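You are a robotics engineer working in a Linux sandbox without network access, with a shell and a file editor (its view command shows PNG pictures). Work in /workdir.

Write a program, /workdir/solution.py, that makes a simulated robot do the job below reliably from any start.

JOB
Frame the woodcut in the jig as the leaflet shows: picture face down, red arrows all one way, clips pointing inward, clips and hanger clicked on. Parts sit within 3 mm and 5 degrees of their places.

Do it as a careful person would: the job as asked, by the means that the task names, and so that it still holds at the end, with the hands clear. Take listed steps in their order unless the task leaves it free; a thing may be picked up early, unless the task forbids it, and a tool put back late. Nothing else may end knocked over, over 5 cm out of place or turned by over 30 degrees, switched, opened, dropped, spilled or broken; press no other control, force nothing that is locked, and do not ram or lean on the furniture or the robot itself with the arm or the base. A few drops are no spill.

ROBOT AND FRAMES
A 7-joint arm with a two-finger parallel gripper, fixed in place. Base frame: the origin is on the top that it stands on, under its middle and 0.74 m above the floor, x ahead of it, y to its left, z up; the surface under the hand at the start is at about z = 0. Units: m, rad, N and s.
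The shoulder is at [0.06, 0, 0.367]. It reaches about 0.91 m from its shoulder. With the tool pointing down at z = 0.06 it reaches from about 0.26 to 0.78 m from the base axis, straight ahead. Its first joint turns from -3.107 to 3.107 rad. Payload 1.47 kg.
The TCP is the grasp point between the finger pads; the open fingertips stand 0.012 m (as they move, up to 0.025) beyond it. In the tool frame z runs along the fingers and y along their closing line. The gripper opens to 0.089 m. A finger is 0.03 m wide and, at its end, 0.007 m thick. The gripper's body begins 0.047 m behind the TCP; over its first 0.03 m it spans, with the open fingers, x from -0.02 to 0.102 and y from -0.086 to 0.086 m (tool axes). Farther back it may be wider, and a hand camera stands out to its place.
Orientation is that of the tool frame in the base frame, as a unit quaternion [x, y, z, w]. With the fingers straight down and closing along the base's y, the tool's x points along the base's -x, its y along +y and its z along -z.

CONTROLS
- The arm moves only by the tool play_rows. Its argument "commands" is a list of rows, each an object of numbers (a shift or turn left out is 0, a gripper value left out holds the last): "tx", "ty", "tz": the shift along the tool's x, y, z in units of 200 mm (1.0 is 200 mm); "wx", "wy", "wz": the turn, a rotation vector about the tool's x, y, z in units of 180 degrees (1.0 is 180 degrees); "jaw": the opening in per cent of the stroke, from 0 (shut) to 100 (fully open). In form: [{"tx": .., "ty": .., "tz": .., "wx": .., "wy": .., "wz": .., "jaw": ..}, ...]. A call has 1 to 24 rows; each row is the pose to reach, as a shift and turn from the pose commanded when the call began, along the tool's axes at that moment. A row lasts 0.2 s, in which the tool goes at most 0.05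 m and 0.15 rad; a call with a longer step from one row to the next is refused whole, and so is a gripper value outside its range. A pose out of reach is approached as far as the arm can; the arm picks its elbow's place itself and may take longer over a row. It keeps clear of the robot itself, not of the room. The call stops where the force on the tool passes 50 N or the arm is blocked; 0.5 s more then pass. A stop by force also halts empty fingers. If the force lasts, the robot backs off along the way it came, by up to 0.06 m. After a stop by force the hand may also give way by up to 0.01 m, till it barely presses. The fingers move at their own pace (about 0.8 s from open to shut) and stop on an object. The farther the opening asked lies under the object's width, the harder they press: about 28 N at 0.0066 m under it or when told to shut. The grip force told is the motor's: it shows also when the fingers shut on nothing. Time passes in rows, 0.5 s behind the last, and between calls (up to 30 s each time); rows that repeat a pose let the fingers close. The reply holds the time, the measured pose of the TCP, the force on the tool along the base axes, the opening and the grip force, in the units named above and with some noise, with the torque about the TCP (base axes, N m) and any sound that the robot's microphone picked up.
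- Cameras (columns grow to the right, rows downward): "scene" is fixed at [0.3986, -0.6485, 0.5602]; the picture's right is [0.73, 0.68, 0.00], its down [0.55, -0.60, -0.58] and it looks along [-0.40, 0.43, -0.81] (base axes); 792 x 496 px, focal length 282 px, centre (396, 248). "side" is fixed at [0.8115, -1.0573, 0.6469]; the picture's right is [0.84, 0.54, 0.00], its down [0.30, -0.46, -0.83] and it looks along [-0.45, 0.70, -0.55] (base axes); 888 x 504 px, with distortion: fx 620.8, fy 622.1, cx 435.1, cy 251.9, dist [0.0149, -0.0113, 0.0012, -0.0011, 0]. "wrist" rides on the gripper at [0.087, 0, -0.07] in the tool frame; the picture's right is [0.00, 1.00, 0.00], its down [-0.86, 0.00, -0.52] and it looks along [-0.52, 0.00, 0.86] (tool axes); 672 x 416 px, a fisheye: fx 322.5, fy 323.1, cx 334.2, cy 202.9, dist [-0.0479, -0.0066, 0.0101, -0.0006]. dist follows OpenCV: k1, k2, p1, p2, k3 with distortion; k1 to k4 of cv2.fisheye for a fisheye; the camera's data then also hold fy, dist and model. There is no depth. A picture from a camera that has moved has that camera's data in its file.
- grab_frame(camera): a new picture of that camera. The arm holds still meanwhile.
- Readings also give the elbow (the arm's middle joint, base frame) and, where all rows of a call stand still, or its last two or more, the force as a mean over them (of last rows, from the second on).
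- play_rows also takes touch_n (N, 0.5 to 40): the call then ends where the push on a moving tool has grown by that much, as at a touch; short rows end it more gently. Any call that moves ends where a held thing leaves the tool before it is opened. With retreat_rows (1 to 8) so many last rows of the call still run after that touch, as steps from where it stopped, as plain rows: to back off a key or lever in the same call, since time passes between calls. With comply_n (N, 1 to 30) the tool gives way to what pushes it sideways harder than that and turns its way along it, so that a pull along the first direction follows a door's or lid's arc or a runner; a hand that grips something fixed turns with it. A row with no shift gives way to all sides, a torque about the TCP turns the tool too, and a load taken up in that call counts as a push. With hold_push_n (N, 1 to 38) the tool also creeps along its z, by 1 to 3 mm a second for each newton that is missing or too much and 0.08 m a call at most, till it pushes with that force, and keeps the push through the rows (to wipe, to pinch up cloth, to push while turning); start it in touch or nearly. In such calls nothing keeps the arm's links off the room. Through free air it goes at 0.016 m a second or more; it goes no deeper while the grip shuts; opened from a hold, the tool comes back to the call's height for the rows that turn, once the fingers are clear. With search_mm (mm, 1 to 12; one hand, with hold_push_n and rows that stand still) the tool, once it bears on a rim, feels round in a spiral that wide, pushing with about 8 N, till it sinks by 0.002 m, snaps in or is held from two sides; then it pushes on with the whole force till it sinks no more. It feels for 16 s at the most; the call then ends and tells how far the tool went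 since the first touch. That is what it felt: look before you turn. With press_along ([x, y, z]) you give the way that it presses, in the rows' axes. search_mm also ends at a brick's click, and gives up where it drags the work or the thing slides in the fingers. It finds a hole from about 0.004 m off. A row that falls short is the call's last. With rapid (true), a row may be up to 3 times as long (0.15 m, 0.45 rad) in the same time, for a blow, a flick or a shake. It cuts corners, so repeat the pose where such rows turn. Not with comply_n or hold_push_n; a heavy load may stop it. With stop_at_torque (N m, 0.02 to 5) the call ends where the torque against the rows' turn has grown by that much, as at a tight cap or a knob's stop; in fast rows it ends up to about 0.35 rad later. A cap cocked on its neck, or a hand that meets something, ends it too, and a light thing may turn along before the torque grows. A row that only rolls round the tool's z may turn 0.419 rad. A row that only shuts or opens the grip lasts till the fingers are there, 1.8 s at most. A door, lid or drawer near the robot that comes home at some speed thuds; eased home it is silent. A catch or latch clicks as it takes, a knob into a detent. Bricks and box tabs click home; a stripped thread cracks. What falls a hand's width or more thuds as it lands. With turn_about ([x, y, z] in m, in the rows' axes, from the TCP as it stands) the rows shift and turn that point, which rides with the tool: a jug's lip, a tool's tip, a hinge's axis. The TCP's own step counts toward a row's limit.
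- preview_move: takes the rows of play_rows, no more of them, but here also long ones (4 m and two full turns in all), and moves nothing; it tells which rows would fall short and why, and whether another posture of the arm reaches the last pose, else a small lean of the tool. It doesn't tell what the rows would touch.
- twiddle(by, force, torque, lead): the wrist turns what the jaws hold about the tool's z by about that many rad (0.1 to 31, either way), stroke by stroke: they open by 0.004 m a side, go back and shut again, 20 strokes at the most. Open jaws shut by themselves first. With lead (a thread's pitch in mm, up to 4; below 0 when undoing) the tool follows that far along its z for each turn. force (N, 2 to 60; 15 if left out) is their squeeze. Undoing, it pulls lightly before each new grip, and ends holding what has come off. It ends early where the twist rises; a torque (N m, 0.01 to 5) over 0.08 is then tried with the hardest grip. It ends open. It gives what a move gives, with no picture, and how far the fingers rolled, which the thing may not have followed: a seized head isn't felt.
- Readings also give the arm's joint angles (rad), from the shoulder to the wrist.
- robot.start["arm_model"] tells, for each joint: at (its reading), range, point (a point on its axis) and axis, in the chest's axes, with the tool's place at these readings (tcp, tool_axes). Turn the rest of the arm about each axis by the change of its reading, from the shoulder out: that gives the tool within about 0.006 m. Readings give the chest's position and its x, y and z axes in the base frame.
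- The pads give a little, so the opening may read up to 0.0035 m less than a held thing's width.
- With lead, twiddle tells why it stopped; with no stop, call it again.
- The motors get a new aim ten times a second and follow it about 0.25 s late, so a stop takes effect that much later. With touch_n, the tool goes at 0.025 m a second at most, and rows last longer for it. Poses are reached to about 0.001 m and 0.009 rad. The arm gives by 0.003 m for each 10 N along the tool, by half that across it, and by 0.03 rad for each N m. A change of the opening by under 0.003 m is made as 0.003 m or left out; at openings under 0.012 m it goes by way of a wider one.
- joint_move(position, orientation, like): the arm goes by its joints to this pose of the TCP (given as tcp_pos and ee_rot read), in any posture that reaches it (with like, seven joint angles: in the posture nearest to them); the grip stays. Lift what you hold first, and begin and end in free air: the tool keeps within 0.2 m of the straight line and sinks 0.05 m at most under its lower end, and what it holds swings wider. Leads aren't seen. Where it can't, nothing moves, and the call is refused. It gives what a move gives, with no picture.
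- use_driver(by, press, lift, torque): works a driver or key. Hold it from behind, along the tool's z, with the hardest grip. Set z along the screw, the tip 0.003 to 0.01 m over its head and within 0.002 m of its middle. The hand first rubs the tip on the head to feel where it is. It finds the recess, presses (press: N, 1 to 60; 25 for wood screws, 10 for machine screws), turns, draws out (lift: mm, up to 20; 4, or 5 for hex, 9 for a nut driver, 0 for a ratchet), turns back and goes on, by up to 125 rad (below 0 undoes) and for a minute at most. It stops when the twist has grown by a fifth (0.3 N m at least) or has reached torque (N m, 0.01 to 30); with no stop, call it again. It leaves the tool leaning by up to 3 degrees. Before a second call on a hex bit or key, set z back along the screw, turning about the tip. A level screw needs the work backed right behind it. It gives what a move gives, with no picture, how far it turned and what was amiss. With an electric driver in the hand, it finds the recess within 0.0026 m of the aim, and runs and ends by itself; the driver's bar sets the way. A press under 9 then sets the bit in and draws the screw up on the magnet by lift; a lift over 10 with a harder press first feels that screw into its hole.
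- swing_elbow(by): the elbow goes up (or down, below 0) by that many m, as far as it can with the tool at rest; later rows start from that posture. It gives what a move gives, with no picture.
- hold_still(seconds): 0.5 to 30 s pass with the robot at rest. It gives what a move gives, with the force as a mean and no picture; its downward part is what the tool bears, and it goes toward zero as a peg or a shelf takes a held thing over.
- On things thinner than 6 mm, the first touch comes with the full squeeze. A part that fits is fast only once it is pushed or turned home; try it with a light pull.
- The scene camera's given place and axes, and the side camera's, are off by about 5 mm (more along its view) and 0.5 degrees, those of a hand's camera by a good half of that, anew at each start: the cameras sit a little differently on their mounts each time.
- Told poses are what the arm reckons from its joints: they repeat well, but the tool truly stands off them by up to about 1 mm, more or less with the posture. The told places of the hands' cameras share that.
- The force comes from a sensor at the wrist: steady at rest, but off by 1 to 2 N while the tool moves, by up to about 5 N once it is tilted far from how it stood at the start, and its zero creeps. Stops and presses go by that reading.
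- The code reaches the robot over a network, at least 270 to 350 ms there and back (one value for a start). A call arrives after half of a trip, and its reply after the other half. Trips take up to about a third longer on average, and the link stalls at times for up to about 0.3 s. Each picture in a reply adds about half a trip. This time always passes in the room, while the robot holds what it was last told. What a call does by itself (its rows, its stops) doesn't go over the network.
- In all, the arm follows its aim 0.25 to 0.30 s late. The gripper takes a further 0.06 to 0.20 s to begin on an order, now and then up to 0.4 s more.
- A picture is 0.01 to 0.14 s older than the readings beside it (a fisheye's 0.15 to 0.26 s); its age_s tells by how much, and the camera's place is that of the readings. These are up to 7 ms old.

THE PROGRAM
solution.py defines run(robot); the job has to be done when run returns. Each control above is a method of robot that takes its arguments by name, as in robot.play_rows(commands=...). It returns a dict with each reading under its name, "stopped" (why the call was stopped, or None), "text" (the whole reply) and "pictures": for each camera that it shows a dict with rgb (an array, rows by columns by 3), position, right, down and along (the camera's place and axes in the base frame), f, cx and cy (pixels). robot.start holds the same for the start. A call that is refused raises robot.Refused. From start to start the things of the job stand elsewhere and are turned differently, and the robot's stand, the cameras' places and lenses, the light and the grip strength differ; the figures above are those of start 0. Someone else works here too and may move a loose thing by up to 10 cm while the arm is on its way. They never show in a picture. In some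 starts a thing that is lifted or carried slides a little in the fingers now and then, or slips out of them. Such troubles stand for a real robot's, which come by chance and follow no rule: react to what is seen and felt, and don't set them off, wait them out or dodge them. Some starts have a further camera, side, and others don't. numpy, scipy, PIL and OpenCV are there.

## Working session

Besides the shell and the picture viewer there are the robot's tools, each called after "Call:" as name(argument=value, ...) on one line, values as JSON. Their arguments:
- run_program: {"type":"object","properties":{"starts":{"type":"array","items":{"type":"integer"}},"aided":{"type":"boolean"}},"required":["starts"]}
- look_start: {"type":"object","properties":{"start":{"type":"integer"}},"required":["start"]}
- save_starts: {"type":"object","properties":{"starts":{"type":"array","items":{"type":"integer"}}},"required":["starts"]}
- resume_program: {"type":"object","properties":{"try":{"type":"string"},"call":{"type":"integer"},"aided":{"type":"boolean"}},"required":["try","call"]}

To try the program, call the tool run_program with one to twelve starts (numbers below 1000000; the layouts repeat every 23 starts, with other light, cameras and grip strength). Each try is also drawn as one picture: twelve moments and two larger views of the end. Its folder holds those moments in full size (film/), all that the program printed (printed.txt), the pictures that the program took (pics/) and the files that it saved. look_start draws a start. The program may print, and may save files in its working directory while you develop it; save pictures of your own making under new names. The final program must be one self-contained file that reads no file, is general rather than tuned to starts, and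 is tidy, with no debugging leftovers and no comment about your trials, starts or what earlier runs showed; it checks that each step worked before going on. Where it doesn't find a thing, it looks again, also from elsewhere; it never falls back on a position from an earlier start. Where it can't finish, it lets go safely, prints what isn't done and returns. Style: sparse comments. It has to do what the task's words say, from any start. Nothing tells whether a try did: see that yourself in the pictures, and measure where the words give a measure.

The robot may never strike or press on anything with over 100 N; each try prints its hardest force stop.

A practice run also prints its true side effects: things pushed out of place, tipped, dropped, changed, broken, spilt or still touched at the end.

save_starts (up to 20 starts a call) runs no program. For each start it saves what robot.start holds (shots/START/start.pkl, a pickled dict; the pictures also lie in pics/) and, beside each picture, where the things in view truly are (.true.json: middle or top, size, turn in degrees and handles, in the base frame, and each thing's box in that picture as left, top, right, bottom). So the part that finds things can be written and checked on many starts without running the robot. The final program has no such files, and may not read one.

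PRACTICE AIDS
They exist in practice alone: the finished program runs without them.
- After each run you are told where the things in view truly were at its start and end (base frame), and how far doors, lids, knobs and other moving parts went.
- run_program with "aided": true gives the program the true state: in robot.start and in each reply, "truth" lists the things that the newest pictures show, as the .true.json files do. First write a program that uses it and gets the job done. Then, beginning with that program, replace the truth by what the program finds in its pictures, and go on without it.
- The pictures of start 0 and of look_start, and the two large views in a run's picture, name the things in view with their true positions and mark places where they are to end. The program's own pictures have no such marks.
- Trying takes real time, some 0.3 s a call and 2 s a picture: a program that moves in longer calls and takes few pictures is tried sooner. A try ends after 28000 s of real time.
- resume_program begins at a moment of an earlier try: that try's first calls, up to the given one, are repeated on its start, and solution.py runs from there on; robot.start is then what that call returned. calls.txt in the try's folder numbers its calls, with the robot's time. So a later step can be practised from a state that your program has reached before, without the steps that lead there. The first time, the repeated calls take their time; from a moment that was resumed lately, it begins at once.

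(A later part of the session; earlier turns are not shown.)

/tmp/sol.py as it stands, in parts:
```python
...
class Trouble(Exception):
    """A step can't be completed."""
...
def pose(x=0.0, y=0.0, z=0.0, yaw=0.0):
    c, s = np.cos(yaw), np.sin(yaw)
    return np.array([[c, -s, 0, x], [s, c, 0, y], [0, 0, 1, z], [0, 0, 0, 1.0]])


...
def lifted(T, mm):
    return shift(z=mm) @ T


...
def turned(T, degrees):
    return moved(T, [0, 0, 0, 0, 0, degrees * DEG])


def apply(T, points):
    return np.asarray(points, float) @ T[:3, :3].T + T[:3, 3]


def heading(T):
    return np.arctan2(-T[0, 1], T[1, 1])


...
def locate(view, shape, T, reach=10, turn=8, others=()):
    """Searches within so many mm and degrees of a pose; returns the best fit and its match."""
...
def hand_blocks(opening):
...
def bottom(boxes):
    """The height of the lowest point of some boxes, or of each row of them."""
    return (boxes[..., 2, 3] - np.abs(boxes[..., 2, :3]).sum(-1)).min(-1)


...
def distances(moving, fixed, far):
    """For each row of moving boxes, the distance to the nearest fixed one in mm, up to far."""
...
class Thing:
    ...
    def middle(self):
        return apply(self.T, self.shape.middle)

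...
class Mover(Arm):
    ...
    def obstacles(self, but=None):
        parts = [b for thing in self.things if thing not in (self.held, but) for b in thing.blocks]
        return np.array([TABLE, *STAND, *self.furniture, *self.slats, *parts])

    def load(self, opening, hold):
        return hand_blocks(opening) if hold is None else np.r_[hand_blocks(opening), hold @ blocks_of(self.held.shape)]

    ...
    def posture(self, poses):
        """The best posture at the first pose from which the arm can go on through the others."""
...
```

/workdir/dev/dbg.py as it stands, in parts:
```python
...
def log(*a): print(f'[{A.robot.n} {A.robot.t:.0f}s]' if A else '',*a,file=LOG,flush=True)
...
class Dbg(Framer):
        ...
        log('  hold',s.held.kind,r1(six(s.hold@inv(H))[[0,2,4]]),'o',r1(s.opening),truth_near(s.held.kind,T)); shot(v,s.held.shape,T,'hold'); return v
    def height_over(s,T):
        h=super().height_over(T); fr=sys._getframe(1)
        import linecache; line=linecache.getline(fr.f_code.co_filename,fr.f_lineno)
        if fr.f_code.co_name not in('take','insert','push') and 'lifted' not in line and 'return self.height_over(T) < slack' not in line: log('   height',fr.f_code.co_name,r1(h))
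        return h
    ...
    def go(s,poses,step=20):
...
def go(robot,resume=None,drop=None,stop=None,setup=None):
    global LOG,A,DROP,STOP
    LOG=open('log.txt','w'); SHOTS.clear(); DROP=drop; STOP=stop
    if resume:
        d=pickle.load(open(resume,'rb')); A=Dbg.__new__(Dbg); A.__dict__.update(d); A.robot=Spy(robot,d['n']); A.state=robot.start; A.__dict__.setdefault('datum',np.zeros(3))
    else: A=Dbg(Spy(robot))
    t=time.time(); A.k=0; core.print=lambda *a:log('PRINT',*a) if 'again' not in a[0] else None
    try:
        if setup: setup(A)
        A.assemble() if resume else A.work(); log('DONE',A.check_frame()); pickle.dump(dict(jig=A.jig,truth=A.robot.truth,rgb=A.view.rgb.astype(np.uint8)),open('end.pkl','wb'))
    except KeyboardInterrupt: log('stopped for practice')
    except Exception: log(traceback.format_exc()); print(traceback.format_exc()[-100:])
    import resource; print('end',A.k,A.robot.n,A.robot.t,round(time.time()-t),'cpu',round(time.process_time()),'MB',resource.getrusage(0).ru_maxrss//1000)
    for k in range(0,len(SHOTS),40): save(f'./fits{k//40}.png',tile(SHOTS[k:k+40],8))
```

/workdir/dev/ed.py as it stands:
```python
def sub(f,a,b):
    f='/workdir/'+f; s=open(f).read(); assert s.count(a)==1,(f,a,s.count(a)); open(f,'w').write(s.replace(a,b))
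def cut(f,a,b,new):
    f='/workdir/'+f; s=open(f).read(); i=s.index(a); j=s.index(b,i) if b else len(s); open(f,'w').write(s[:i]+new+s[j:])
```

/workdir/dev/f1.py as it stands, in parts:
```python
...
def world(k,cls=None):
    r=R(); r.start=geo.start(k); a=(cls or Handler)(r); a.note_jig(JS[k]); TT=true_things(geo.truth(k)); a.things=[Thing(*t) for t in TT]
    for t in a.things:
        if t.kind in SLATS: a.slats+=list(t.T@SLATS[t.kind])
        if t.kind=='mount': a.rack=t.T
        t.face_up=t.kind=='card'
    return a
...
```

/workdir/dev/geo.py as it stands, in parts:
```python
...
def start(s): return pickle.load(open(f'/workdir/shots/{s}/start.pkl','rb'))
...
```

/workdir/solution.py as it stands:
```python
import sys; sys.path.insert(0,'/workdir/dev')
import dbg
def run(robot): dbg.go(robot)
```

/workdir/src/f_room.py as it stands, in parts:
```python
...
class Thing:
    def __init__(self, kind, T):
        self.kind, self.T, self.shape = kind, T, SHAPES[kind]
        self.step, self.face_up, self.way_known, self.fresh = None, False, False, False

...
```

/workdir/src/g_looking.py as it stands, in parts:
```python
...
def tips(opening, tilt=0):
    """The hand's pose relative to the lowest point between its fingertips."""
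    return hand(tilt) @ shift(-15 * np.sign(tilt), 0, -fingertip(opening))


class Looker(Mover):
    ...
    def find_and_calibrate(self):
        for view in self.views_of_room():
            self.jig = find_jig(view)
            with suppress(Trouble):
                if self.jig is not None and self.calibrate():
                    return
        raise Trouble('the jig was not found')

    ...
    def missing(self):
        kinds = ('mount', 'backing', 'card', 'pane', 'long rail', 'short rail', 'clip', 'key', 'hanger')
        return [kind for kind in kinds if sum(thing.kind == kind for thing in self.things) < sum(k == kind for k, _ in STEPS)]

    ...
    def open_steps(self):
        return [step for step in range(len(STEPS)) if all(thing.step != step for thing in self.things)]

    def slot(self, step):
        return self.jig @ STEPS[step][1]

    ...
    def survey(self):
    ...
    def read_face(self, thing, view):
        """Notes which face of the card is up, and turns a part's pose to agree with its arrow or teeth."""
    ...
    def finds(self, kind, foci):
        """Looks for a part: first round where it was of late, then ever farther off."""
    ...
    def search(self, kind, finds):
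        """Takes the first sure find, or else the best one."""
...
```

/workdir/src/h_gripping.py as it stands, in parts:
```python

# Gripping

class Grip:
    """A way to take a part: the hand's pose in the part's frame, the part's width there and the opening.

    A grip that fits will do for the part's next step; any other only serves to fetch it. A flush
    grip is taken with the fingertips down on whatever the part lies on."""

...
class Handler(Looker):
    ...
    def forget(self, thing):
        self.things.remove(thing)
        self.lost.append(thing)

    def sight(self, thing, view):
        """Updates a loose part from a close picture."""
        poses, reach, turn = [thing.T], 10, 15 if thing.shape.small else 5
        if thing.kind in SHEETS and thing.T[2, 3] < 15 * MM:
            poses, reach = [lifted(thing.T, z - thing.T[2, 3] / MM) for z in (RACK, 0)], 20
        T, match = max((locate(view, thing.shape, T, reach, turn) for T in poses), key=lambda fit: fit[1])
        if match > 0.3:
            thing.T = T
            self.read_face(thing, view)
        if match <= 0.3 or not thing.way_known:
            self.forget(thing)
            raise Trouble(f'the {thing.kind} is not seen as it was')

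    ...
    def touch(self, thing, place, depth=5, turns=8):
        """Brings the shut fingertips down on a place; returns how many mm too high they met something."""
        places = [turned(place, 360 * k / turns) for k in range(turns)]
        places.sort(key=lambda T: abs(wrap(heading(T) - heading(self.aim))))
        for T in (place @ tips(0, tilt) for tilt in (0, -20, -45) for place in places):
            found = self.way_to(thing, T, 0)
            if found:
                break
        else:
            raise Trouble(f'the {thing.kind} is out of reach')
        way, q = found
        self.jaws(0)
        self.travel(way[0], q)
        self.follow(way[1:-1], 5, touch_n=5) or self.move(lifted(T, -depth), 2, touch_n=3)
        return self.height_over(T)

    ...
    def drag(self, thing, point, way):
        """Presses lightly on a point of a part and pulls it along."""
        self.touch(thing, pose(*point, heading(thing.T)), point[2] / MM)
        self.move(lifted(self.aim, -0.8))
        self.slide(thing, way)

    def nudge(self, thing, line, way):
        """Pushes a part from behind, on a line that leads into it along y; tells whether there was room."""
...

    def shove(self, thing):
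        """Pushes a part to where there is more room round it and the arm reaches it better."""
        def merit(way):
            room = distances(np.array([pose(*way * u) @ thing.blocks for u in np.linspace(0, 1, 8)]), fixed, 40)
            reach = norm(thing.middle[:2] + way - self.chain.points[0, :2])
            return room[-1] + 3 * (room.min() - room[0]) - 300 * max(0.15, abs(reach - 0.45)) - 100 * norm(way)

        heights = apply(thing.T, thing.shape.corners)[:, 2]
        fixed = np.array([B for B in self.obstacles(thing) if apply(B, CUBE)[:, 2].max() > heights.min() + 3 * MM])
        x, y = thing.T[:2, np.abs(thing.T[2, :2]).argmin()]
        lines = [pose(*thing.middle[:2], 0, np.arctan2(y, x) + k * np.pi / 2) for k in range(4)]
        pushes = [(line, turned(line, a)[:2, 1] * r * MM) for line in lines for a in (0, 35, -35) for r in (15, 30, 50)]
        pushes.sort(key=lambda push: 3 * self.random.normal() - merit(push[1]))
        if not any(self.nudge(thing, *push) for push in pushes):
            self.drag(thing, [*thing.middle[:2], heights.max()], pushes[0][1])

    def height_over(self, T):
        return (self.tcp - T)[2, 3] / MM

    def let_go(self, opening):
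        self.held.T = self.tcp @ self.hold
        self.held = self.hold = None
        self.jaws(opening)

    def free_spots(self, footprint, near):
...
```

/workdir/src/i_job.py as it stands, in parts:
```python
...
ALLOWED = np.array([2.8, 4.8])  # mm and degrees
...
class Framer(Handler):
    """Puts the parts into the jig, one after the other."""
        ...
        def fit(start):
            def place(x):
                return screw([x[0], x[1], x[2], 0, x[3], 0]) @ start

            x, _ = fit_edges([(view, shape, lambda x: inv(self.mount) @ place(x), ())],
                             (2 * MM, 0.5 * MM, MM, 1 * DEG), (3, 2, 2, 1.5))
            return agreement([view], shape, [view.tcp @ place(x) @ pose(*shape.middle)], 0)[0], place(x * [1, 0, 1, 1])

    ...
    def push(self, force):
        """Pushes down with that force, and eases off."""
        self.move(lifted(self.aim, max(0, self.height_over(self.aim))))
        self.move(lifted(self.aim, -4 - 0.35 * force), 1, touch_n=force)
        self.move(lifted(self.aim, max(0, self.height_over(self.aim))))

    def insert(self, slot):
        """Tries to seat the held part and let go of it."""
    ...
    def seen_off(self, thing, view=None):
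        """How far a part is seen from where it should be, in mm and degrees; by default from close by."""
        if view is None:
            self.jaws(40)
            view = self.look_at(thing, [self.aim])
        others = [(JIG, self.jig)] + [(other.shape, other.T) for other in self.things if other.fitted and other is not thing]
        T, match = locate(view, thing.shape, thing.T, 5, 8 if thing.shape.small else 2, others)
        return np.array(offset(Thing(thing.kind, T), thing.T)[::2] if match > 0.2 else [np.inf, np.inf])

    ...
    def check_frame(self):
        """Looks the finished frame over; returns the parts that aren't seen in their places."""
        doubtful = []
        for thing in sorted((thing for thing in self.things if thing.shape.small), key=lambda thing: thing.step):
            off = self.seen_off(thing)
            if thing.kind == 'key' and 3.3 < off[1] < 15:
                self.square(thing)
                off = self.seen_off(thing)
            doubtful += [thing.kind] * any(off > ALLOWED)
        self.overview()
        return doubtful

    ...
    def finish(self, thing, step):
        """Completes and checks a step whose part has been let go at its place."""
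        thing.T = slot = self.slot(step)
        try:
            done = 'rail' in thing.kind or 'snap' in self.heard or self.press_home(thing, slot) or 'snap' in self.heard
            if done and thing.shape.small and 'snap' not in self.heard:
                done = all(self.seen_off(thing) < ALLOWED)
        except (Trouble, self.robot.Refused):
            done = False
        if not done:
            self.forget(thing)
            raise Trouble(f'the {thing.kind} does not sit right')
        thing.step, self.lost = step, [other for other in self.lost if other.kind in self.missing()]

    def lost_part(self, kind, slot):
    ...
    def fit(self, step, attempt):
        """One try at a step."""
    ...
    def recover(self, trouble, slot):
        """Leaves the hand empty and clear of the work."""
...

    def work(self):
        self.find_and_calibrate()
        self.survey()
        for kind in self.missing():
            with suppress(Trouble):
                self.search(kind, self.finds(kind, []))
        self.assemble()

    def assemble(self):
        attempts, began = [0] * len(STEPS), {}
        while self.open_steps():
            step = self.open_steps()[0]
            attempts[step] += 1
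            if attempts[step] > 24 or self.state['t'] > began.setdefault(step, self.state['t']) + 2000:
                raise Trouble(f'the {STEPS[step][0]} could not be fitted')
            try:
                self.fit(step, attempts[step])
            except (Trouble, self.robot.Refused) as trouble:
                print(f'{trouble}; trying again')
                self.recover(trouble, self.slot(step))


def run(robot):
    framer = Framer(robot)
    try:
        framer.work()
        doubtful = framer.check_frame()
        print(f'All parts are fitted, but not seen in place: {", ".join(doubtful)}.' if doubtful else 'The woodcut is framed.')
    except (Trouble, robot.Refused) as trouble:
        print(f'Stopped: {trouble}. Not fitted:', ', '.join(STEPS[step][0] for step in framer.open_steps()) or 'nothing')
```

```bash
cd /workdir; for k in clip key hanger; do echo $k; grep -h "inplace $k" runs/02[6-9]*/log.txt runs/030*/log.txt | awk '{print $6}' | sort -n | awk '{a[NR]=$1} END{print NR, a[1],a[2],a[3],a[4],a[5],a[int(NR/10)],a[int(NR/2)]}'; done; grep -h "inplace .* False" runs/02[6-9]*/log.txt runs/030*/log.txt | cut -c1-150; cat dev/ed.py dev/build.py
```

```text
clip
62 0.4 0.41 0.47 0.52 0.57 0.58 0.71
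key
144 0.37 0.4 0.44 0.44 0.45 0.48 0.51
hanger
15 0.46 0.52 0.52 0.52 0.54 0.46 0.55
[888 1766s]   inplace key False 0.6 [0.7, 0.6, -4.8] true[0.5, 0.5, 0.7, -4.0] tilt0/0
[171 334s]   inplace short rail False 0.14 [-0.1, 0.1, 0.3] true[-0.8, 0.4, 0.3, 0.1] tilt0/0
[671 1250s]   inplace short rail False 0.1 [-1.9, 0.5, 0.3] true[-0.8, 0.4, 0.3, 0.1] tilt0/0
[788 1494s]   inplace short rail False 0.08 [1.3, -0.3, -0.3] true[-0.2, -2.1, 1.5, 0.1] tilt0/0
[629 1252s]   inplace short rail False 0.07 [1.1, 1.1, 0.0] true[-1.0, 0.1, 0.8, -0.2] tilt0/0
[174 350s]   inplace short rail False 0.08 [2.1, 2.6, 1.0] true[-0.2, -0.0, 0.5, 0.1] tilt0/0
[601 1222s]   inplace key False 0.52 [0.2, -0.0, 5.1] true[0.1, 0.8, 1.0, 1.1] tilt0/0
[605 1228s]   inplace key False 0.52 [0.1, 0.6, -6.2] true[-0.1, -0.5, 1.0, 0.1] tilt0/0
[608 1148s]   inplace clip False 0.41 [-0.0, 0.1, -11.1] true[-12.6, -2.2, 0.5, -154.0] tilt0/0
def sub(f,a,b):
    f='/workdir/'+f; s=open(f).read(); assert s.count(a)==1,(f,a,s.count(a)); open(f,'w').write(s.replace(a,b))
def cut(f,a,b,new):
    f='/workdir/'+f; s=open(f).read(); i=s.index(a); j=s.index(b,i) if b else len(s); open(f,'w').write(s[:i]+new+s[j:])
import glob,re,sys
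s=''.join(open(f).read() for f in sorted(glob.glob('/workdir/src/[a-z]_*.py')))
s=re.sub(r'\n{4,}','\n\n\n',s)
s=re.sub(r'(\n# [A-Z][a-z ]+\n)\n\n',r'\1\n',s)
out=sys.argv[1] if len(sys.argv)>1 else '/workdir/solution.py'
open(out,'w').write(s)
compile(s,out,'exec')
print(len(s.split('\n')),'lines; longest',max(map(len,s.split('\n'))))
names=set(re.findall(r'^\s*def (\w+)',s,re.M))|set(re.findall(r'^([A-Z_]+) =',s,re.M))
print('unused:',[n for n in names if len(re.findall(r'\b'+n+r'\b',s))<2])
```

```bash
cd /workdir; grep -l "\[60[15] 12..s\]   inplace key False" runs/*/log.txt; for f in $(grep -l "\[60[15] 12..s\]   inplace key False" runs/*/log.txt); do d=$(dirname $f); tail -22 $f | cut -c1-140; ls $d | grep not; done; grep -h "inplace key" runs/02[7-9]*/log.txt runs/030*/log.txt | python3 -c "
import sys,re,numpy as np
E=[]
for l in sys.stdin:
    m=re.search(r'\[([^\[]*?)\] true\[(.*?)\]',l)
    if m: a=eval(m[1]); b=eval(m[2]); E.append(a[2]-b[3])
E=np.array(E); print(len(E),E.std(),np.sort(np.abs(E))[-12:])"
```

```text
runs/029_start48/log.txt
[580 1184s]   sight hanger [0.58] moved [-0.3, 0.5, 0.0, 0.3]  
[586 1195s]   took hanger tilt 0 w 10.1 9.9 fits True short -0.1 part tilt 0
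[589 1201s]   hold hanger [0.1, -0.3, -0.2] o 9.9 
[589 1201s]   pins 0.41 [0.5, -0.0]
[592 1207s]    height feel_in 2.2
[594 1212s]     heard snap
[601 1222s]   inplace clip True 0.67 [0.7, 0.1, 0.6] true[1.1, -0.0, 0.5, 0.1] tilt0/0
[601 1222s]   inplace clip True 0.77 [0.3, -0.5, 0.1] true[0.4, -0.0, 0.5, 0.1] tilt0/0
[601 1222s]   inplace clip True 0.64 [1.6, 0.0, 0.2] true[1.8, -0.4, 0.5, 0.1] tilt0/0
[601 1222s]   inplace clip True 0.68 [-0.2, -0.8, 2.9] true[0.7, 0.2, 0.5, 0.1] tilt0/0
[601 1222s]   inplace key True 0.53 [-0.2, 0.2, 0.0] true[-1.0, 0.2, 1.0, -0.9] tilt0/0
[601 1222s]   inplace key True 0.69 [-0.3, -0.2, 1.0] true[-0.4, 0.3, 1.0, 0.1] tilt0/0
[601 1222s]   inplace key False 0.52 [0.2, -0.0, 5.1] true[0.1, 0.8, 1.0, 1.1] tilt0/0
[605 1228s]   inplace key True 0.52 [-0.3, 0.2, 1.9] true[0.1, 0.8, 1.0, 1.1] tilt0/0
[605 1228s]   inplace key False 0.52 [0.1, 0.6, -6.2] true[-0.1, -0.5, 1.0, 0.1] tilt0/0
[609 1234s]   inplace key True 0.49 [-0.2, -0.1, 0.4] true[-0.1, -0.5, 1.0, 0.1] tilt0/0
[609 1234s]   inplace hanger True 0.55 [0.6, 0.0, -0.0] 
[613 1240s] DONE []
[617 1246s]   inplace key True 0.44 [-0.7, -0.1, -1.0] true[-1.0, 0.2, 1.0, -0.9] tilt0/0
[621 1251s]   inplace key True 0.56 [-0.6, 0.3, 0.1] true[-0.4, 0.3, 1.0, 0.1] tilt0/0
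[625 1257s]   inplace key True 0.48 [0.1, -0.2, 0.9] true[0.1, 0.8, 1.0, 1.1] tilt0/0
[629 1262s]   inplace key True 0.53 [-0.2, -0.3, 0.6] true[-0.1, -0.5, 1.0, 0.1] tilt0/0
not174.pkl
not601.pkl
not605.pkl
144 0.8999131902578158 [1.1 1.1 1.2 1.2 1.2 1.4 1.5 1.6 1.9 3.2 4.  6.3]
```

```bash
cd /workdir/dev; cat > /tmp/p.py <<'E'
from ed import *
sub('src/f_room.py',"self.step, self.face_up, self.way_known, self.fresh = None, False, False, False",
"""self.step, self.clicked = None, False
        self.face_up, self.way_known, self.fresh = False, False, False""")
sub('src/h_gripping.py',"""        poses, reach, turn = [thing.T], 10, 15 if thing.shape.small else 5
""","""        poses, reach, turn = [thing.T], 10, SWING.get(thing.kind, 5)
        needed = 0.5 if thing.kind == 'clip' else 0.3
""")
sub('src/h_gripping.py',"""        if match > 0.3:
            thing.T = T
            self.read_face(thing, view)
        if match <= 0.3 or not thing.way_known:""","""        if match > needed:
            thing.T = T
            self.read_face(thing, view)
        if match <= needed or not thing.way_known:""")
sub('src/h_gripping.py',"""# Gripping

""","""# Gripping

# How far round a close look searches, in degrees. A clip's round hub matches at any heading.
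SWING = {'key': 15, 'hanger': 15, 'clip': 180}


""")
sub('src/i_job.py',"locate(view, thing.shape, thing.T, 5, 8 if thing.shape.small else 2, others)","locate(view, thing.shape, thing.T, 5, SWING.get(thing.kind, 2), others)")
sub('src/i_job.py',"doubtful += [thing.kind] * any(off > ALLOWED)","doubtful += [thing] * any(off > ALLOWED)")
sub('src/i_job.py',"""        thing.step, self.lost = step, [other for other in self.lost if other.kind in self.missing()]
""","""        thing.step, thing.clicked = step, 'snap' in self.heard
        self.lost = [other for other in self.lost if other.kind in self.missing()]
""")
cut('src/i_job.py',"    def work(self):",None,'''    def assemble(self):
        attempts, began = [0] * len(STEPS), {}
        while self.open_steps():
            step = self.open_steps()[0]
            attempts[step] += 1
            if attempts[step] > 24 or self.state['t'] > began.setdefault(step, self.state['t']) + 2000:
                raise Trouble(f'the {STEPS[step][0]} could not be fitted')
            try:
                self.fit(step, attempts[step])
            except (Trouble, self.robot.Refused) as trouble:
                print(f'{trouble}; trying again')
                self.recover(trouble, self.slot(step))

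    def prepare(self):
        self.find_and_calibrate()
        self.survey()
        for kind in self.missing():
            with suppress(Trouble):
                self.search(kind, self.finds(kind, []))

    def complete(self):
        """Fits all parts, and once more those that the last look shows amiss; returns any that still are."""
        self.assemble()
        doubtful = self.check_frame()
        if all(thing.clicked for thing in doubtful):
            return doubtful
        for thing in doubtful:
            if not thing.clicked:
                self.forget(thing)
        self.assemble()
        return self.check_frame()


def run(robot):
    framer = Framer(robot)
    try:
        framer.prepare()
        doubtful = ', '.join(thing.kind for thing in framer.complete())
        print(f'All parts are fitted, but not seen in place: {doubtful}.' if doubtful else 'The woodcut is framed.')
    except (Trouble, robot.Refused) as trouble:
        print(f'Stopped: {trouble}. Not fitted:', ', '.join(STEPS[step][0] for step in framer.open_steps()) or 'nothing')
''')
sub('dev/dbg.py',"A.assemble() if resume else A.work(); log('DONE',A.check_frame());","resume or A.prepare(); log('DONE',[t.kind for t in A.complete()]);")
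sub('dev/dbg.py',"A.__dict__.setdefault('datum',np.zeros(3))","A.__dict__.setdefault('datum',np.zeros(3)); [t.__dict__.setdefault('clicked',False) for t in A.things]")
E
PYTHONPATH=. python /tmp/p.py; grep -n "work()\|check_frame" *.py | grep -v dbg; cat m9.py | head -60
```

```text
# is there a place across the frame from which the face-up card can be turned?
from f1 import *
for k in range(23):
    a=world(k,Framer)
    for st,(kind,slot) in enumerate(STEPS[:10]):
        t=[t for t in a.things if t.kind==kind and not t.fitted][0]; t.T=a.slot(st); t.step=st
    c=[t for t in a.things if t.kind=='card'][0]; c.face_up=True; out=''
    for x,y,yaw in grid([38,-38],[18,-18],[90,-90]):
        c.T=a.jig@shift(x,y,22,yaw)
        g=Grip(shift(59),0,58,66,False,True)
        out+=' '+str(int(bool(a.way_to(c,c.T@g.T,66))))+str(int(getattr(a.choose_grip(c,a.slot(10)),'fits',False)))
    print(k,out)
```

```bash
cd /workdir; cp solution.py dev/wrapper.txt; python dev/build.py; python -m pyflakes solution.py 2>&1 | head
```

```text
1934 lines; longest 130
unused: ['run']
python3.13: No module named pyflakes
```

Call:
run_program(starts=[111,112,113,114,115,118])

```text
start 111: the program ran to its end; ended at 1232 s after 644 calls; force stops 0; side effects: none; picture: runs/031_start111/film.png
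truly, at the start (base frame, m): long frame rail middle [0.682, 0.054, 0.015], turned 39.0 degrees; long frame rail middle [0.883, -0.105, 0.015], turned 65.0 degrees; short frame rail middle [0.566, 0.08, 0.015], turned 105.0 degrees; short frame rail middle [0.34, 0.21, 0.015], turned -111.0 degrees; dovetail key middle [0.24, 0.093, 0.009], turned 94.0 degrees; dovetail key middle [0.465, 0.125, 0.009], turned -95.0 degrees; dovetail key middle [0.182, 0.193, 0.009], turned -21.0 degrees; dovetail key middle [0.412, -0.001, 0.009], turned -100.0 degrees; acrylic pane middle [0.727, -0.206, 0.014], turned 136.0 degrees; window mount middle [0.664, -0.271, 0.013], turned 136.0 degrees; woodcut card middle [0.601, -0.335, 0.013], turned 136.0 degrees; backing board middle [0.288, -0.023, 0.017], turned 119.0 degrees; frame clip middle [0.497, -0.248, 0.006], turned 33.0 degrees; frame clip middle [0.52, 0.179, 0.006], turned -141.0 degrees; frame clip middle [0.419, 0.187, 0.006], turned 146.0 degrees; frame clip middle [0.406, -0.202, 0.006], turned 70.0 degrees
truly, at the end (base frame, m): long frame rail middle [0.543, -0.065, 0.024], turned 135.0 degrees; long frame rail middle [0.489, -0.119, 0.024], turned -45.0 degrees; short frame rail middle [0.458, -0.033, 0.024], turned -135.0 degrees; short frame rail middle [0.575, -0.15, 0.024], turned 45.0 degrees; dovetail key middle [0.603, -0.123, 0.028], turned 92.0 degrees; dovetail key middle [0.43, -0.06, 0.028], turned -91.0 degrees; dovetail key middle [0.548, -0.178, 0.028], turned -180.0 degrees; dovetail key middle [0.484, -0.005, 0.028], turned 178.0 degrees; acrylic pane middle [0.517, -0.092, 0.02], turned 135.0 degrees; window mount middle [0.516, -0.09, 0.023], turned 135.0 degrees; woodcut card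 middle [0.516, -0.091, 0.025], turned -45.0 degrees; backing board middle [0.516, -0.091, 0.031], turned 135.0 degrees; frame clip middle [0.54, -0.067, 0.037], turned 134.0 degrees; frame clip middle [0.492, -0.116, 0.037], turned -45.0 degrees; frame clip middle [0.572, -0.147, 0.037], turned 45.0 degrees; frame clip middle [0.461, -0.036, 0.037], turned -135.0 degrees
The woodcut is framed.

start 112: the program ran to its end; ended at 1300 s after 680 calls; force stops 0; side effects: none; picture: runs/031_start112/film.png
truly, at the start (base frame, m): long frame rail middle [0.719, -0.016, 0.015], turned -31.0 degrees; long frame rail middle [0.89, -0.12, 0.015], turned -102.0 degrees; short frame rail middle [0.548, 0.157, 0.015], turned -139.0 degrees; short frame rail middle [0.421, 0.206, 0.015], turned -119.0 degrees; dovetail key middle [0.38, -0.088, 0.009], turned 98.0 degrees; dovetail key middle [0.327, 0.12, 0.009], turned -160.0 degrees; dovetail key middle [0.602, -0.031, 0.009], turned 5.0 degrees; dovetail key middle [0.53, 0.217, 0.009], turned -92.0 degrees; acrylic pane middle [0.703, -0.222, 0.014], turned 136.0 degrees; window mount middle [0.641, -0.287, 0.013], turned 136.0 degrees; woodcut card middle [0.578, -0.351, 0.013], turned 136.0 degrees; backing board middle [0.269, 0.061, 0.017], turned 157.0 degrees; frame clip middle [0.372, 0.092, 0.006], turned 135.0 degrees; frame clip middle [0.294, -0.08, 0.006], turned -142.0 degrees; frame clip middle [0.648, 0.085, 0.006], turned 147.0 degrees; frame clip middle [0.362, 0.265, 0.006], turned 79.0 degrees
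truly, at the end (base frame, m): long frame rail middle [0.543, -0.065, 0.024], turned 135.0 degrees; long frame rail middle [0.489, -0.119, 0.024], turned -45.0 degrees; short frame rail middle [0.458, -0.033, 0.024], turned -135.0 degrees; short frame rail middle [0.575, -0.151, 0.024], turned 45.0 degrees; dovetail key middle [0.548, -0.179, 0.028], turned 179.0 degrees; dovetail key middle [0.484, -0.005, 0.028], turned 0.0 degrees; dovetail key middle [0.43, -0.06, 0.028], turned 90.0 degrees; dovetail key middle [0.602, -0.124, 0.028], turned -90.0 degrees; acrylic pane middle [0.516, -0.093, 0.02], turned 135.0 degrees; window mount middle [0.515, -0.092, 0.023], turned 135.0 degrees; woodcut card middle [0.515, -0.092, 0.025], turned -45.0 degrees; backing board middle [0.515, -0.092, 0.031], turned 135.0 degrees; frame clip middle [0.572, -0.148, 0.037], turned 43.0 degrees; frame clip middle [0.492, -0.116, 0.037], turned -45.0 degrees; frame clip middle [0.46, -0.036, 0.037], turned -137.0 degrees; frame clip middle [0.54, -0.068, 0.037], turned 134.0 degrees
the clip is not seen as it was; trying again
the hanger is not seen as it was; trying again
The woodcut is framed.

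start 113: the program ran to its end; ended at 1368 s after 718 calls; force stops 0; side effects: none; picture: runs/031_start113/film.png
truly, at the start (base frame, m): long frame rail middle [0.497, -0.563, 0.015], turned 138.0 degrees; long frame rail middle [0.483, -0.71, 0.015], turned 174.0 degrees; short frame rail middle [0.397, -0.26, 0.015], turned 127.0 degrees; short frame rail middle [0.368, -0.057, 0.015], turned 53.0 degrees; dovetail key middle [0.29, -0.167, 0.009], turned 16.0 degrees; dovetail key middle [0.567, -0.281, 0.009], turned -63.0 degrees; dovetail key middle [0.36, -0.371, 0.009], turned 139.0 degrees; dovetail key middle [0.401, -0.412, 0.009], turned 142.0 degrees; acrylic pane middle [0.301, -0.709, 0.014], turned 91.0 degrees; window mount middle [0.211, -0.711, 0.013], turned 91.0 degrees; woodcut card middle [0.121, -0.712, 0.013], turned 91.0 degrees; backing board middle [0.146, -0.197, 0.017], turned 66.0 degrees; frame clip middle [0.165, -0.324, 0.006], turned -102.0 degrees; frame clip middle [0.588, -0.237, 0.006], turned -163.0 degrees; frame clip middle [0.259, -0.259, 0.006], turned -117.0 degrees; frame clip middle [0.143, -0.377, 0.006], turned -134.0 degrees
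truly, at the end (base frame, m): long frame rail middle [0.288, -0.48, 0.024], turned 90.0 degrees; long frame rail middle [0.212, -0.48, 0.024], turned -90.0 degrees; short frame rail middle [0.25, -0.398, 0.024], turned 180.0 degrees; short frame rail middle [0.25, -0.563, 0.024], turned 0.0 degrees; dovetail key middle [0.211, -0.564, 0.028], turned -45.0 degrees; dovetail key middle [0.289, -0.564, 0.028], turned -136.0 degrees; dovetail key middle [0.211, -0.397, 0.028], turned -135.0 degrees; dovetail key middle [0.288, -0.397, 0.028], turned -43.0 degrees; acrylic pane middle [0.25, -0.48, 0.02], turned -90.0 degrees; window mount middle [0.249, -0.48, 0.023], turned -90.0 degrees; woodcut card middle [0.249, -0.48, 0.025], turned -90.0 degrees; backing board middle [0.25, -0.48, 0.031], turned 90.0 degrees; frame clip middle [0.25, -0.559, 0.037], turned -1.0 degrees; frame clip middle [0.25, -0.402, 0.037], turned -179.0 degrees; frame clip middle [0.216, -0.48, 0.037], turned -90.0 degrees; frame clip middle [0.284, -0.48, 0.037], turned 91.0 degrees
the part has slipped out; trying again
the part has slipped out; trying again
the part has slipped out; trying again
The woodcut is framed.

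start 114: the program ran to its end; ended at 536 s after 144 calls; force stops 0; side effects: none; picture: runs/031_start114/film.png
truly, at the start (base frame, m): long frame rail middle [0.384, -0.429, 0.015], turned 104.0 degrees; long frame rail middle [0.528, -0.658, 0.015], turned 36.0 degrees; short frame rail middle [0.356, -0.21, 0.015], turned 59.0 degrees; short frame rail middle [0.55, -0.105, 0.015], turned -68.0 degrees; dovetail key middle [0.312, -0.083, 0.009], turned -114.0 degrees; dovetail key middle [0.37, -0.11, 0.009], turned 174.0 degrees; dovetail key middle [0.281, -0.193, 0.009], turned -88.0 degrees; dovetail key middle [0.366, -0.289, 0.009], turned -101.0 degrees; acrylic pane middle [0.307, -0.683, 0.014], turned 113.0 degrees; window mount middle [0.224, -0.718, 0.013], turned 113.0 degrees; woodcut card middle [0.141, -0.753, 0.013], turned 113.0 degrees; backing board middle [0.173, -0.137, 0.017], turned 114.0 degrees; frame clip middle [0.458, -0.556, 0.006], turned 159.0 degrees; frame clip middle [0.504, -0.229, 0.006], turned -56.0 degrees; frame clip middle [0.5, -0.329, 0.006], turned 162.0 degrees; frame clip middle [0.153, -0.283, 0.006], turned 15.0 degrees
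truly, at the end (base frame, m): long frame rail middle [0.288, -0.431, 0.024], turned 90.0 degrees; long frame rail middle [0.566, -0.745, 0.015], turned 32.0 degrees; short frame rail middle [0.356, -0.21, 0.015], turned 59.0 degrees; short frame rail middle [0.55, -0.105, 0.015], turned -68.0 degrees; dovetail key middle [0.312, -0.083, 0.009], turned -114.0 degrees; dovetail key middle [0.37, -0.11, 0.009], turned 174.0 degrees; dovetail key middle [0.281, -0.193, 0.009], turned -88.0 degrees; dovetail key middle [0.366, -0.289, 0.009], turned -101.0 degrees; acrylic pane middle [0.307, -0.683, 0.014], turned 113.0 degrees; window mount middle [0.224, -0.718, 0.013], turned 113.0 degrees; woodcut card middle [0.141, -0.753, 0.013], turned 113.0 degrees; backing board middle [0.173, -0.137, 0.017], turned 114.0 degrees; frame clip middle [0.458, -0.556, 0.006], turned 159.0 degrees; frame clip middle [0.504, -0.229, 0.006], turned -56.0 degrees; frame clip middle [0.5, -0.329, 0.006], turned 162.0 degrees; frame clip middle [0.153, -0.283, 0.006], turned 15.0 degrees
the long rail is not seen as it was; trying again
the long rail is out of reach; trying again
the long rail is out of reach; trying again
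the long rail is out of reach; trying again
the long rail is out of reach; trying again
the long rail is out of reach; trying again
the long rail is out of reach; trying again
the long rail is out of reach; trying again
the long rail is out of reach; trying again
the long rail is out of reach; trying again
the long rail is out of reach; trying again
the long rail is out of reach; trying again
the long rail is out of reach; trying again
the long rail is out of reach; trying again
the long rail is out of reach; trying again
the long rail is out of reach; trying again
the long rail is out of reach; trying again
the long rail is out of reach; trying again
the long rail is out of reach; trying again
the long rail is out of reach; trying again
the long rail is out of reach; trying again
the long rail is out of reach; trying again
the long rail is out of reach; trying again
the long rail is out of reach; trying again
Stopped: the long rail could not be fitted. Not fitted: long rail, short rail, short rail, key, key, key, key, pane, mount, card, backing, clip, clip, clip, clip, hanger

start 115: the program ran to its end; ended at 1228 s after 636 calls; force stops 0; side effects: none; picture: runs/031_start115/film.png
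truly, at the start (base frame, m): long frame rail middle [0.459, -0.29, 0.015], turned 107.0 degrees; long frame rail middle [0.468, -0.629, 0.015], turned -115.0 degrees; short frame rail middle [0.561, -0.071, 0.015], turned -64.0 degrees; short frame rail middle [0.395, 0.033, 0.015], turned 93.0 degrees; dovetail key middle [0.297, -0.044, 0.009], turned -119.0 degrees; dovetail key middle [0.179, -0.282, 0.009], turned 110.0 degrees; dovetail key middle [0.61, -0.269, 0.009], turned 162.0 degrees; dovetail key middle [0.369, -0.121, 0.009], turned 93.0 degrees; acrylic pane middle [0.345, -0.649, 0.014], turned 87.0 degrees; window mount middle [0.255, -0.645, 0.013], turned 87.0 degrees; woodcut card middle [0.165, -0.641, 0.013], turned 87.0 degrees; backing board middle [0.231, -0.147, 0.017], turned 98.0 degrees; frame clip middle [0.392, -0.057, 0.006], turned -169.0 degrees; frame clip middle [0.565, -0.196, 0.006], turned -88.0 degrees; frame clip middle [0.201, -0.456, 0.006], turned -141.0 degrees; frame clip middle [0.367, -0.202, 0.006], turned 107.0 degrees
truly, at the end (base frame, m): long frame rail middle [0.338, -0.381, 0.024], turned 90.0 degrees; long frame rail middle [0.262, -0.38, 0.024], turned -90.0 degrees; short frame rail middle [0.3, -0.297, 0.024], turned 180.0 degrees; short frame rail middle [0.3, -0.463, 0.024], turned 0.0 degrees; dovetail key middle [0.261, -0.464, 0.028], turned 137.0 degrees; dovetail key middle [0.262, -0.297, 0.028], turned -136.0 degrees; dovetail key middle [0.339, -0.297, 0.028], turned -45.0 degrees; dovetail key middle [0.339, -0.464, 0.028], turned 45.0 degrees; acrylic pane middle [0.3, -0.381, 0.02], turned 90.0 degrees; window mount middle [0.299, -0.38, 0.023], turned 90.0 degrees; woodcut card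 middle [0.299, -0.38, 0.025], turned -90.0 degrees; backing board middle [0.3, -0.381, 0.031], turned 90.0 degrees; frame clip middle [0.3, -0.302, 0.037], turned 180.0 degrees; frame clip middle [0.334, -0.381, 0.037], turned 90.0 degrees; frame clip middle [0.3, -0.459, 0.037], turned 0.0 degrees; frame clip middle [0.266, -0.38, 0.037], turned -90.0 degrees
The woodcut is framed.

start 118: the program ran to its end; ended at 1443 s after 731 calls; force stops 0; side effects: none; picture: runs/031_start118/film.png
truly, at the start (base frame, m): long frame rail middle [0.516, -0.481, 0.015], turned 35.0 degrees; long frame rail middle [0.513, -0.643, 0.015], turned 16.0 degrees; short frame rail middle [0.388, -0.271, 0.015], turned 177.0 degrees; short frame rail middle [0.351, -0.122, 0.015], turned 126.0 degrees; dovetail key middle [0.229, -0.337, 0.009], turned 35.0 degrees; dovetail key middle [0.209, -0.562, 0.009], turned -50.0 degrees; dovetail key middle [0.491, -0.23, 0.009], turned 168.0 degrees; dovetail key middle [0.491, -0.27, 0.009], turned 65.0 degrees; acrylic pane middle [0.346, -0.74, 0.014], turned 105.0 degrees; window mount middle [0.259, -0.763, 0.013], turned 105.0 degrees; woodcut card middle [0.172, -0.786, 0.013], turned 105.0 degrees; backing board middle [0.196, -0.206, 0.017], turned 80.0 degrees; frame clip middle [0.527, -0.053, 0.006], turned 69.0 degrees; frame clip middle [0.593, -0.177, 0.006], turned 54.0 degrees; frame clip middle [0.442, -0.379, 0.006], turned -19.0 degrees; frame clip middle [0.321, -0.328, 0.006], turned -12.0 degrees
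truly, at the end (base frame, m): long frame rail middle [0.338, -0.48, 0.024], turned 90.0 degrees; long frame rail middle [0.262, -0.48, 0.024], turned -90.0 degrees; short frame rail middle [0.3, -0.397, 0.024], turned 180.0 degrees; short frame rail middle [0.301, -0.563, 0.024], turned 0.0 degrees; dovetail key middle [0.339, -0.564, 0.028], turned 45.0 degrees; dovetail key middle [0.338, -0.396, 0.028], turned 138.0 degrees; dovetail key middle [0.261, -0.396, 0.028], turned 47.0 degrees; dovetail key middle [0.262, -0.564, 0.028], turned -43.0 degrees; acrylic pane middle [0.3, -0.48, 0.02], turned 90.0 degrees; window mount middle [0.299, -0.48, 0.023], turned 90.0 degrees; woodcut card middle [0.299, -0.48, 0.025], turned -90.0 degrees; backing board middle [0.299, -0.479, 0.031], turned 90.0 degrees; frame clip middle [0.301, -0.559, 0.037], turned 0.0 degrees; frame clip middle [0.266, -0.48, 0.037], turned -91.0 degrees; frame clip middle [0.334, -0.48, 0.037], turned 90.0 degrees; frame clip middle [0.3, -0.401, 0.037], turned 180.0 degrees
the key is not seen as it was; trying again
the part has slipped out; trying again
the part has slipped out; trying again
the part has slipped out; trying again
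The woodcut is framed.
```

View /workdir/runs/031_start114/film.png

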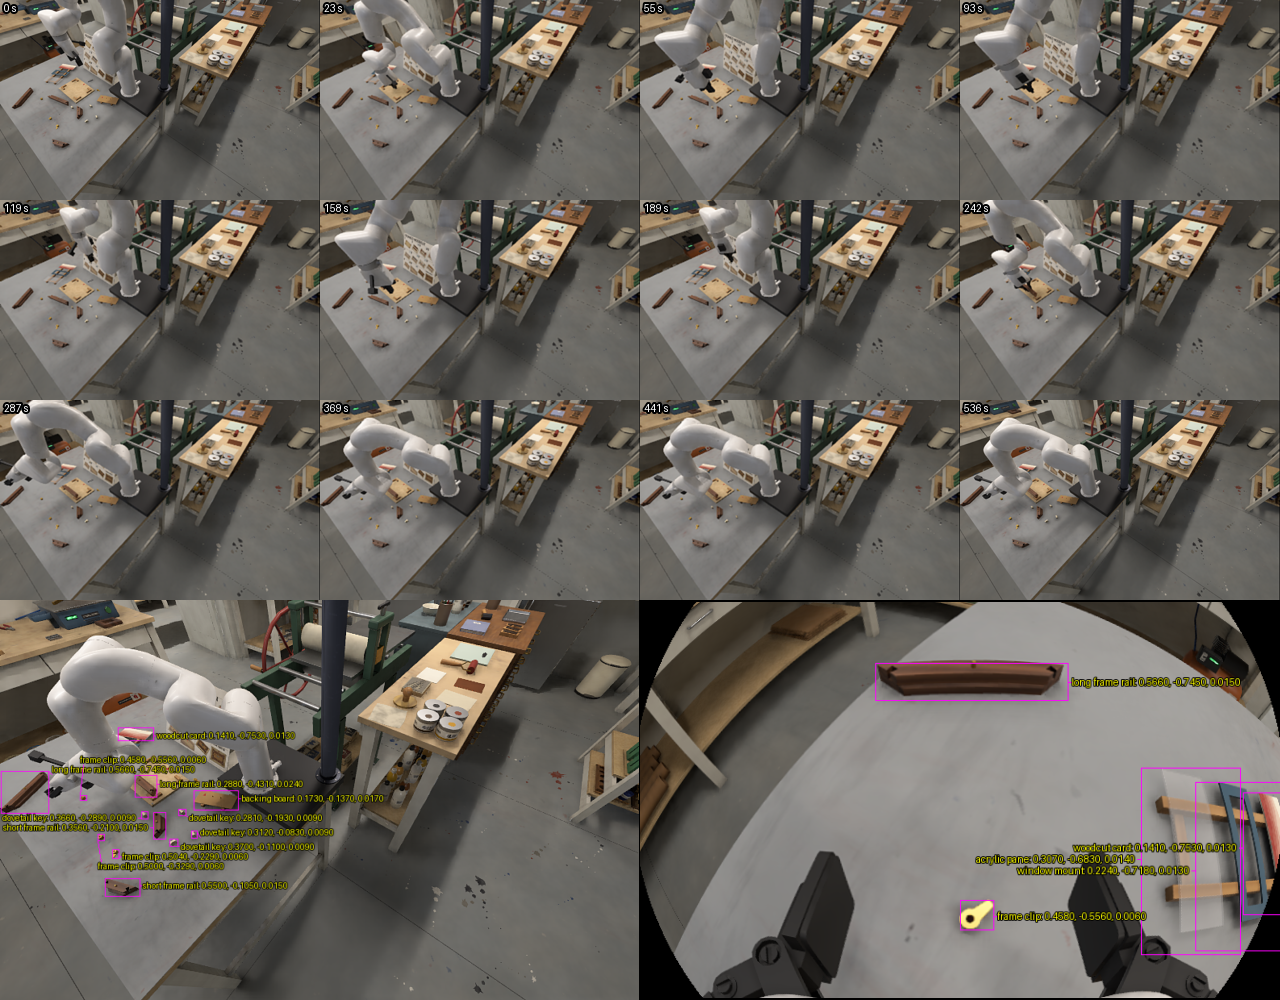

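```bash
cd /workdir; cp solution.py dev/solution_031.py; sed -n 80,112p runs/031_start114/calls.txt | cut -c1-170; python - <<'E'
import pickle,numpy as np,glob
f=sorted(glob.glob('/workdir/shots/*/start.pkl'))[0]; d=pickle.load(open(f,'rb')); m=d['arm_model']
for k in ('range','point','tcp'): print(k,np.round(m[k],3).tolist())
E
```

```text
80 220.9 s joint_move
81 222.8 s joint_move
82 224.2 s hold_still
83 224.7 s grab_frame
84 227.2 s play_rows
85 228.5 s joint_move
86 229.9 s play_rows
87 232.8 s play_rows
88 234.6 s play_rows
89 235.9 s play_rows
90 238.7 s play_rows
91 240.0 s hold_still
92 240.5 s grab_frame
93 242.5 s play_rows
94 245.0 s play_rows
95 246.8 s play_rows
96 248.1 s play_rows
97 249.8 s play_rows
98 251.3 s joint_move
99 252.7 s hold_still
100 253.1 s grab_frame
101 257.5 s play_rows
102 260.3 s joint_move
103 261.6 s hold_still
104 262.0 s grab_frame
105 263.9 s play_rows
106 265.8 s play_rows
107 268.5 s joint_move
108 269.9 s hold_still
109 270.2 s grab_frame
110 271.8 s joint_move
111 274.6 s joint_move
112 277.4 s joint_move
range [[-3.054, 3.054], [-2.025, 2.059], [-3.054, 3.054], [-0.052, 3.159], [-3.054, 3.054], [-1.658, 3.107], [-3.054, 3.054]]
point [[0.06, 0.0, 0.0], [0.06, 0.0, 0.0], [0.085, 0.008, 0.292], [0.135, -0.007, 0.288], [0.434, -0.104, 0.131], [0.434, -0.104, 0.131], [0.506, -0.129, 0.034]]
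tcp [0.506, -0.129, -0.115]
```

```bash
cd /workdir/dev; cat f1.py; cat > r1.py <<'E'
from f1 import *
a=world(22,Framer)
# farthest touch by tilt
for tilt in (0,-20,-45,-55,-60,-65,-70,-75):
    out=[]
    for low in (0.72,0.6,0.5):
        a.chain.low[3]=low; best=0
        for r in np.arange(.66,.9,.004):
            T=pose(.06,0,0,-.9)@pose(r,0,.022)@tips(0,-tilt)
            for s in (1,):
                if a.posture([lifted(T,12),T])[0] is not None: best=r
        out.append(best)
    T=pose(.06,0,0,-.9)@pose(.8,0,.022)@tips(0,-tilt); U=pose(.06,0,0,-.9)@pose(.8,0,.022,np.pi)@tips(0,tilt)
    o2=0
    a.chain.low[3]=.72
    for r in np.arange(.66,.9,.004):
        V=pose(.06,0,0,-.9)@pose(r,0,.022,np.pi)@tips(0,tilt)
        if a.posture([lifted(V,12),V])[0] is not None: o2=r
    print(tilt,np.round(out,3),round(o2,3),round(bottom(T@hand_blocks(0))/MM),round(bottom(U@hand_blocks(0))/MM))
for k in range(23):
    a=world(k,Framer); print(k,[(t.kind[:2],round(norm(t.middle[:2]-[.06,0]),2)) for t in a.things if norm(t.middle[:2]-[.06,0])>.7])
E
python r1.py
```

```text
from core import *
from xp import true_things
import geo,sys,time
JS=pickle.load(open('jigs.pkl','rb'))
for k in (1,3,8,10,13,17,18): JS[k]=pickle.load(open(f'../runs/017_start{k}/survey.pkl','rb'))[0]
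class R: pass
def world(k,cls=None):
    r=R(); r.start=geo.start(k); a=(cls or Handler)(r); a.note_jig(JS[k]); TT=true_things(geo.truth(k)); a.things=[Thing(*t) for t in TT]
    for t in a.things:
        if t.kind in SLATS: a.slats+=list(t.T@SLATS[t.kind])
        if t.kind=='mount': a.rack=t.T
        t.face_up=t.kind=='card'
    return a
ORDER=['long rail','short rail','key','pane','mount','card','backing','clip']
if __name__=='__main__':
  for k in range(23):
    a=world(k); out=[]; t0=time.time()
    for kind in ORDER:
        for th in [t for t in a.things if t.kind==kind]:
            G=grips_of(th); res=None
            for i,g in enumerate(G):
                w=a.way_to(th,th.T@g.T,g.opening)
                if w: res=i; break
            rho=norm(th.T[:2,3]-[.06,0])
            if res is None: out.append(f'!!{kind} {six(inv(a.jig)@th.T)[[0,1,5]].round()} rho{rho:.2f} room{max(a.hand_room([th.T@g.T],g.opening,but=th)[0] for g in G):.0f}')
            else:
                tilt=np.degrees(np.arccos(-g.T[2,2]))
                if tilt>1 and kind!='card' or not g.fits or (kind=='card' and res>1): out.append(f'{kind} {rho:.2f} t{tilt:.0f} w{g.width}'+' F'*(not g.fits)+' axial'*(len(w[0])>4))
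            a.things.remove(th)
    print(k,round(time.time()-t0,1),out)
0 [0.71 0.72 0.72] 0.712 22 22
-20 [0.78 0.78 0.79] 0.78 22 22
-45 [0.84 0.85 0.85] 0.844 9 22
-55 [0.85 0.86 0.86] 0.852 -12 22
-60 [0.83 0.84 0.86] 0.848 -22 22
-65 [0.   0.84 0.84] 0 -32 22
-70 [0 0 0] 0 -41 15
-75 [0 0 0] 0 -50 5
0 [('lo', np.float64(0.75)), ('pa', np.float64(0.71))]
1 [('lo', np.float64(0.77)), ('pa', np.float64(0.7))]
2 [('lo', np.float64(0.74)), ('pa', np.float64(0.78)), ('mo', np.float64(0.76)), ('ca', np.float64(0.75))]
3 [('lo', np.float64(0.79)), ('pa', np.float64(0.79)), ('mo', np.float64(0.79)), ('ca', np.float64(0.79))]
4 [('lo', np.float64(0.74)), ('pa', np.float64(0.79)), ('mo', np.float64(0.77)), ('ca', np.float64(0.76))]
5 [('lo', np.float64(0.78)), ('pa', np.float64(0.73)), ('mo', np.float64(0.71))]
6 [('lo', np.float64(0.76)), ('pa', np.float64(0.76)), ('mo', np.float64(0.7))]
7 [('lo', np.float64(0.74)), ('pa', np.float64(0.8)), ('mo', np.float64(0.77)), ('ca', np.float64(0.75))]
8 [('pa', np.float64(0.78)), ('mo', np.float64(0.74)), ('ca', np.float64(0.7))]
9 [('lo', np.float64(0.79))]
10 [('lo', np.float64(0.77)), ('pa', np.float64(0.76)), ('mo', np.float64(0.71))]
11 [('lo', np.float64(0.8)), ('pa', np.float64(0.76)), ('mo', np.float64(0.75)), ('ca', np.float64(0.76))]
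12 [('lo', np.float64(0.78))]
13 [('lo', np.float64(0.81)), ('pa', np.float64(0.75)), ('mo', np.float64(0.72)), ('ca', np.float64(0.71))]
14 [('pa', np.float64(0.7))]
15 [('lo', np.float64(0.81)), ('pa', np.float64(0.72))]
16 [('lo', np.float64(0.73)), ('pa', np.float64(0.72))]
17 [('pa', np.float64(0.73))]
18 [('lo', np.float64(0.75))]
19 [('lo', np.float64(0.83))]
20 [('lo', np.float64(0.84))]
21 [('lo', np.float64(0.71)), ('lo', np.float64(0.83)), ('pa', np.float64(0.75)), ('mo', np.float64(0.73)), ('ca', np.float64(0.71))]
22 [('lo', np.float64(0.81)), ('pa', np.float64(0.73)), ('mo', np.float64(0.74)), ('ca', np.float64(0.76))]
```

```bash
cd /workdir/dev; cat > /tmp/p.py <<'E'
from ed import *
sub('src/h_gripping.py',"for tilt in (0, -20, -45) for place in places)","for tilt in (0, -20, -35, -45) for place in places)")
sub('src/h_gripping.py',"self.touch(thing, pose(*point, heading(thing.T)), point[2] / MM)","self.touch(thing, pose(*point, np.arctan2(way[1], way[0])), point[2] / MM)")
cut('src/h_gripping.py',"    def shove(self, thing):","    def height_over",'''    def shove(self, thing):
        """Pushes a part to where there is more room round it and the arm reaches it better."""
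        def reach(point):
            return norm(point[:2] - shoulder)

        def merit(way):
            room = distances(np.array([pose(*way * u) @ thing.blocks for u in np.linspace(0, 1, 8)]), fixed, 40)
            awkward = max(0.15, abs(reach(thing.middle[:2] + way) - 0.45))
            return room[-1] + 3 * (room.min() - room[0]) - 300 * awkward - 100 * norm(way)

        shoulder, heights = self.chain.points[0, :2], apply(thing.T, thing.shape.corners)[:, 2]
        if reach(thing.middle) > 0.78:
            spine = [apply(thing.T, [u * thing.shape.radius, 0, 0]) for u in sorted(np.linspace(-0.7, 0.7, 15), key=abs)]
            point = min(spine, key=lambda point: max(0.8, reach(point)))[:2]
            return self.drag(thing, [*point, heights.max()], (shoulder - point) * 0.08)
        fixed = np.array([B for B in self.obstacles(thing) if apply(B, CUBE)[:, 2].max() > heights.min() + 3 * MM])
        x, y = thing.T[:2, np.abs(thing.T[2, :2]).argmin()]
        lines = [pose(*thing.middle[:2], 0, np.arctan2(y, x) + k * np.pi / 2) for k in range(4)]
        pushes = [(line, turned(line, a)[:2, 1] * r * MM) for line in lines for a in (0, 35, -35) for r in (15, 30, 50)]
        pushes.sort(key=lambda push: 3 * self.random.normal() - merit(push[1]))
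        if not any(self.nudge(thing, line, way) for line, way in pushes if reach(thing.middle[:2] + way) < 0.78):
            self.drag(thing, [*thing.middle[:2], heights.max()], pushes[0][1])

''')
E
PYTHONPATH=. python /tmp/p.py; cat > /workdir/solution.py <<'E'
import sys; sys.path.insert(0,'/workdir/dev')
import dbg, numpy as np
def setup(A):
    orig=A.__class__.choose_grip; st={'n':0}
    def cg(s,th,slot):
        if th.kind=='long rail' and np.linalg.norm(th.middle[:2]-[.06,0])>.78 and s.held is None: return None
        return orig(s,th,slot)
    A.__class__.choose_grip=cg
def run(robot): dbg.go(robot,setup=setup,stop=lambda s:s.k[0]>=2)
E
```

```text
(no output)
```

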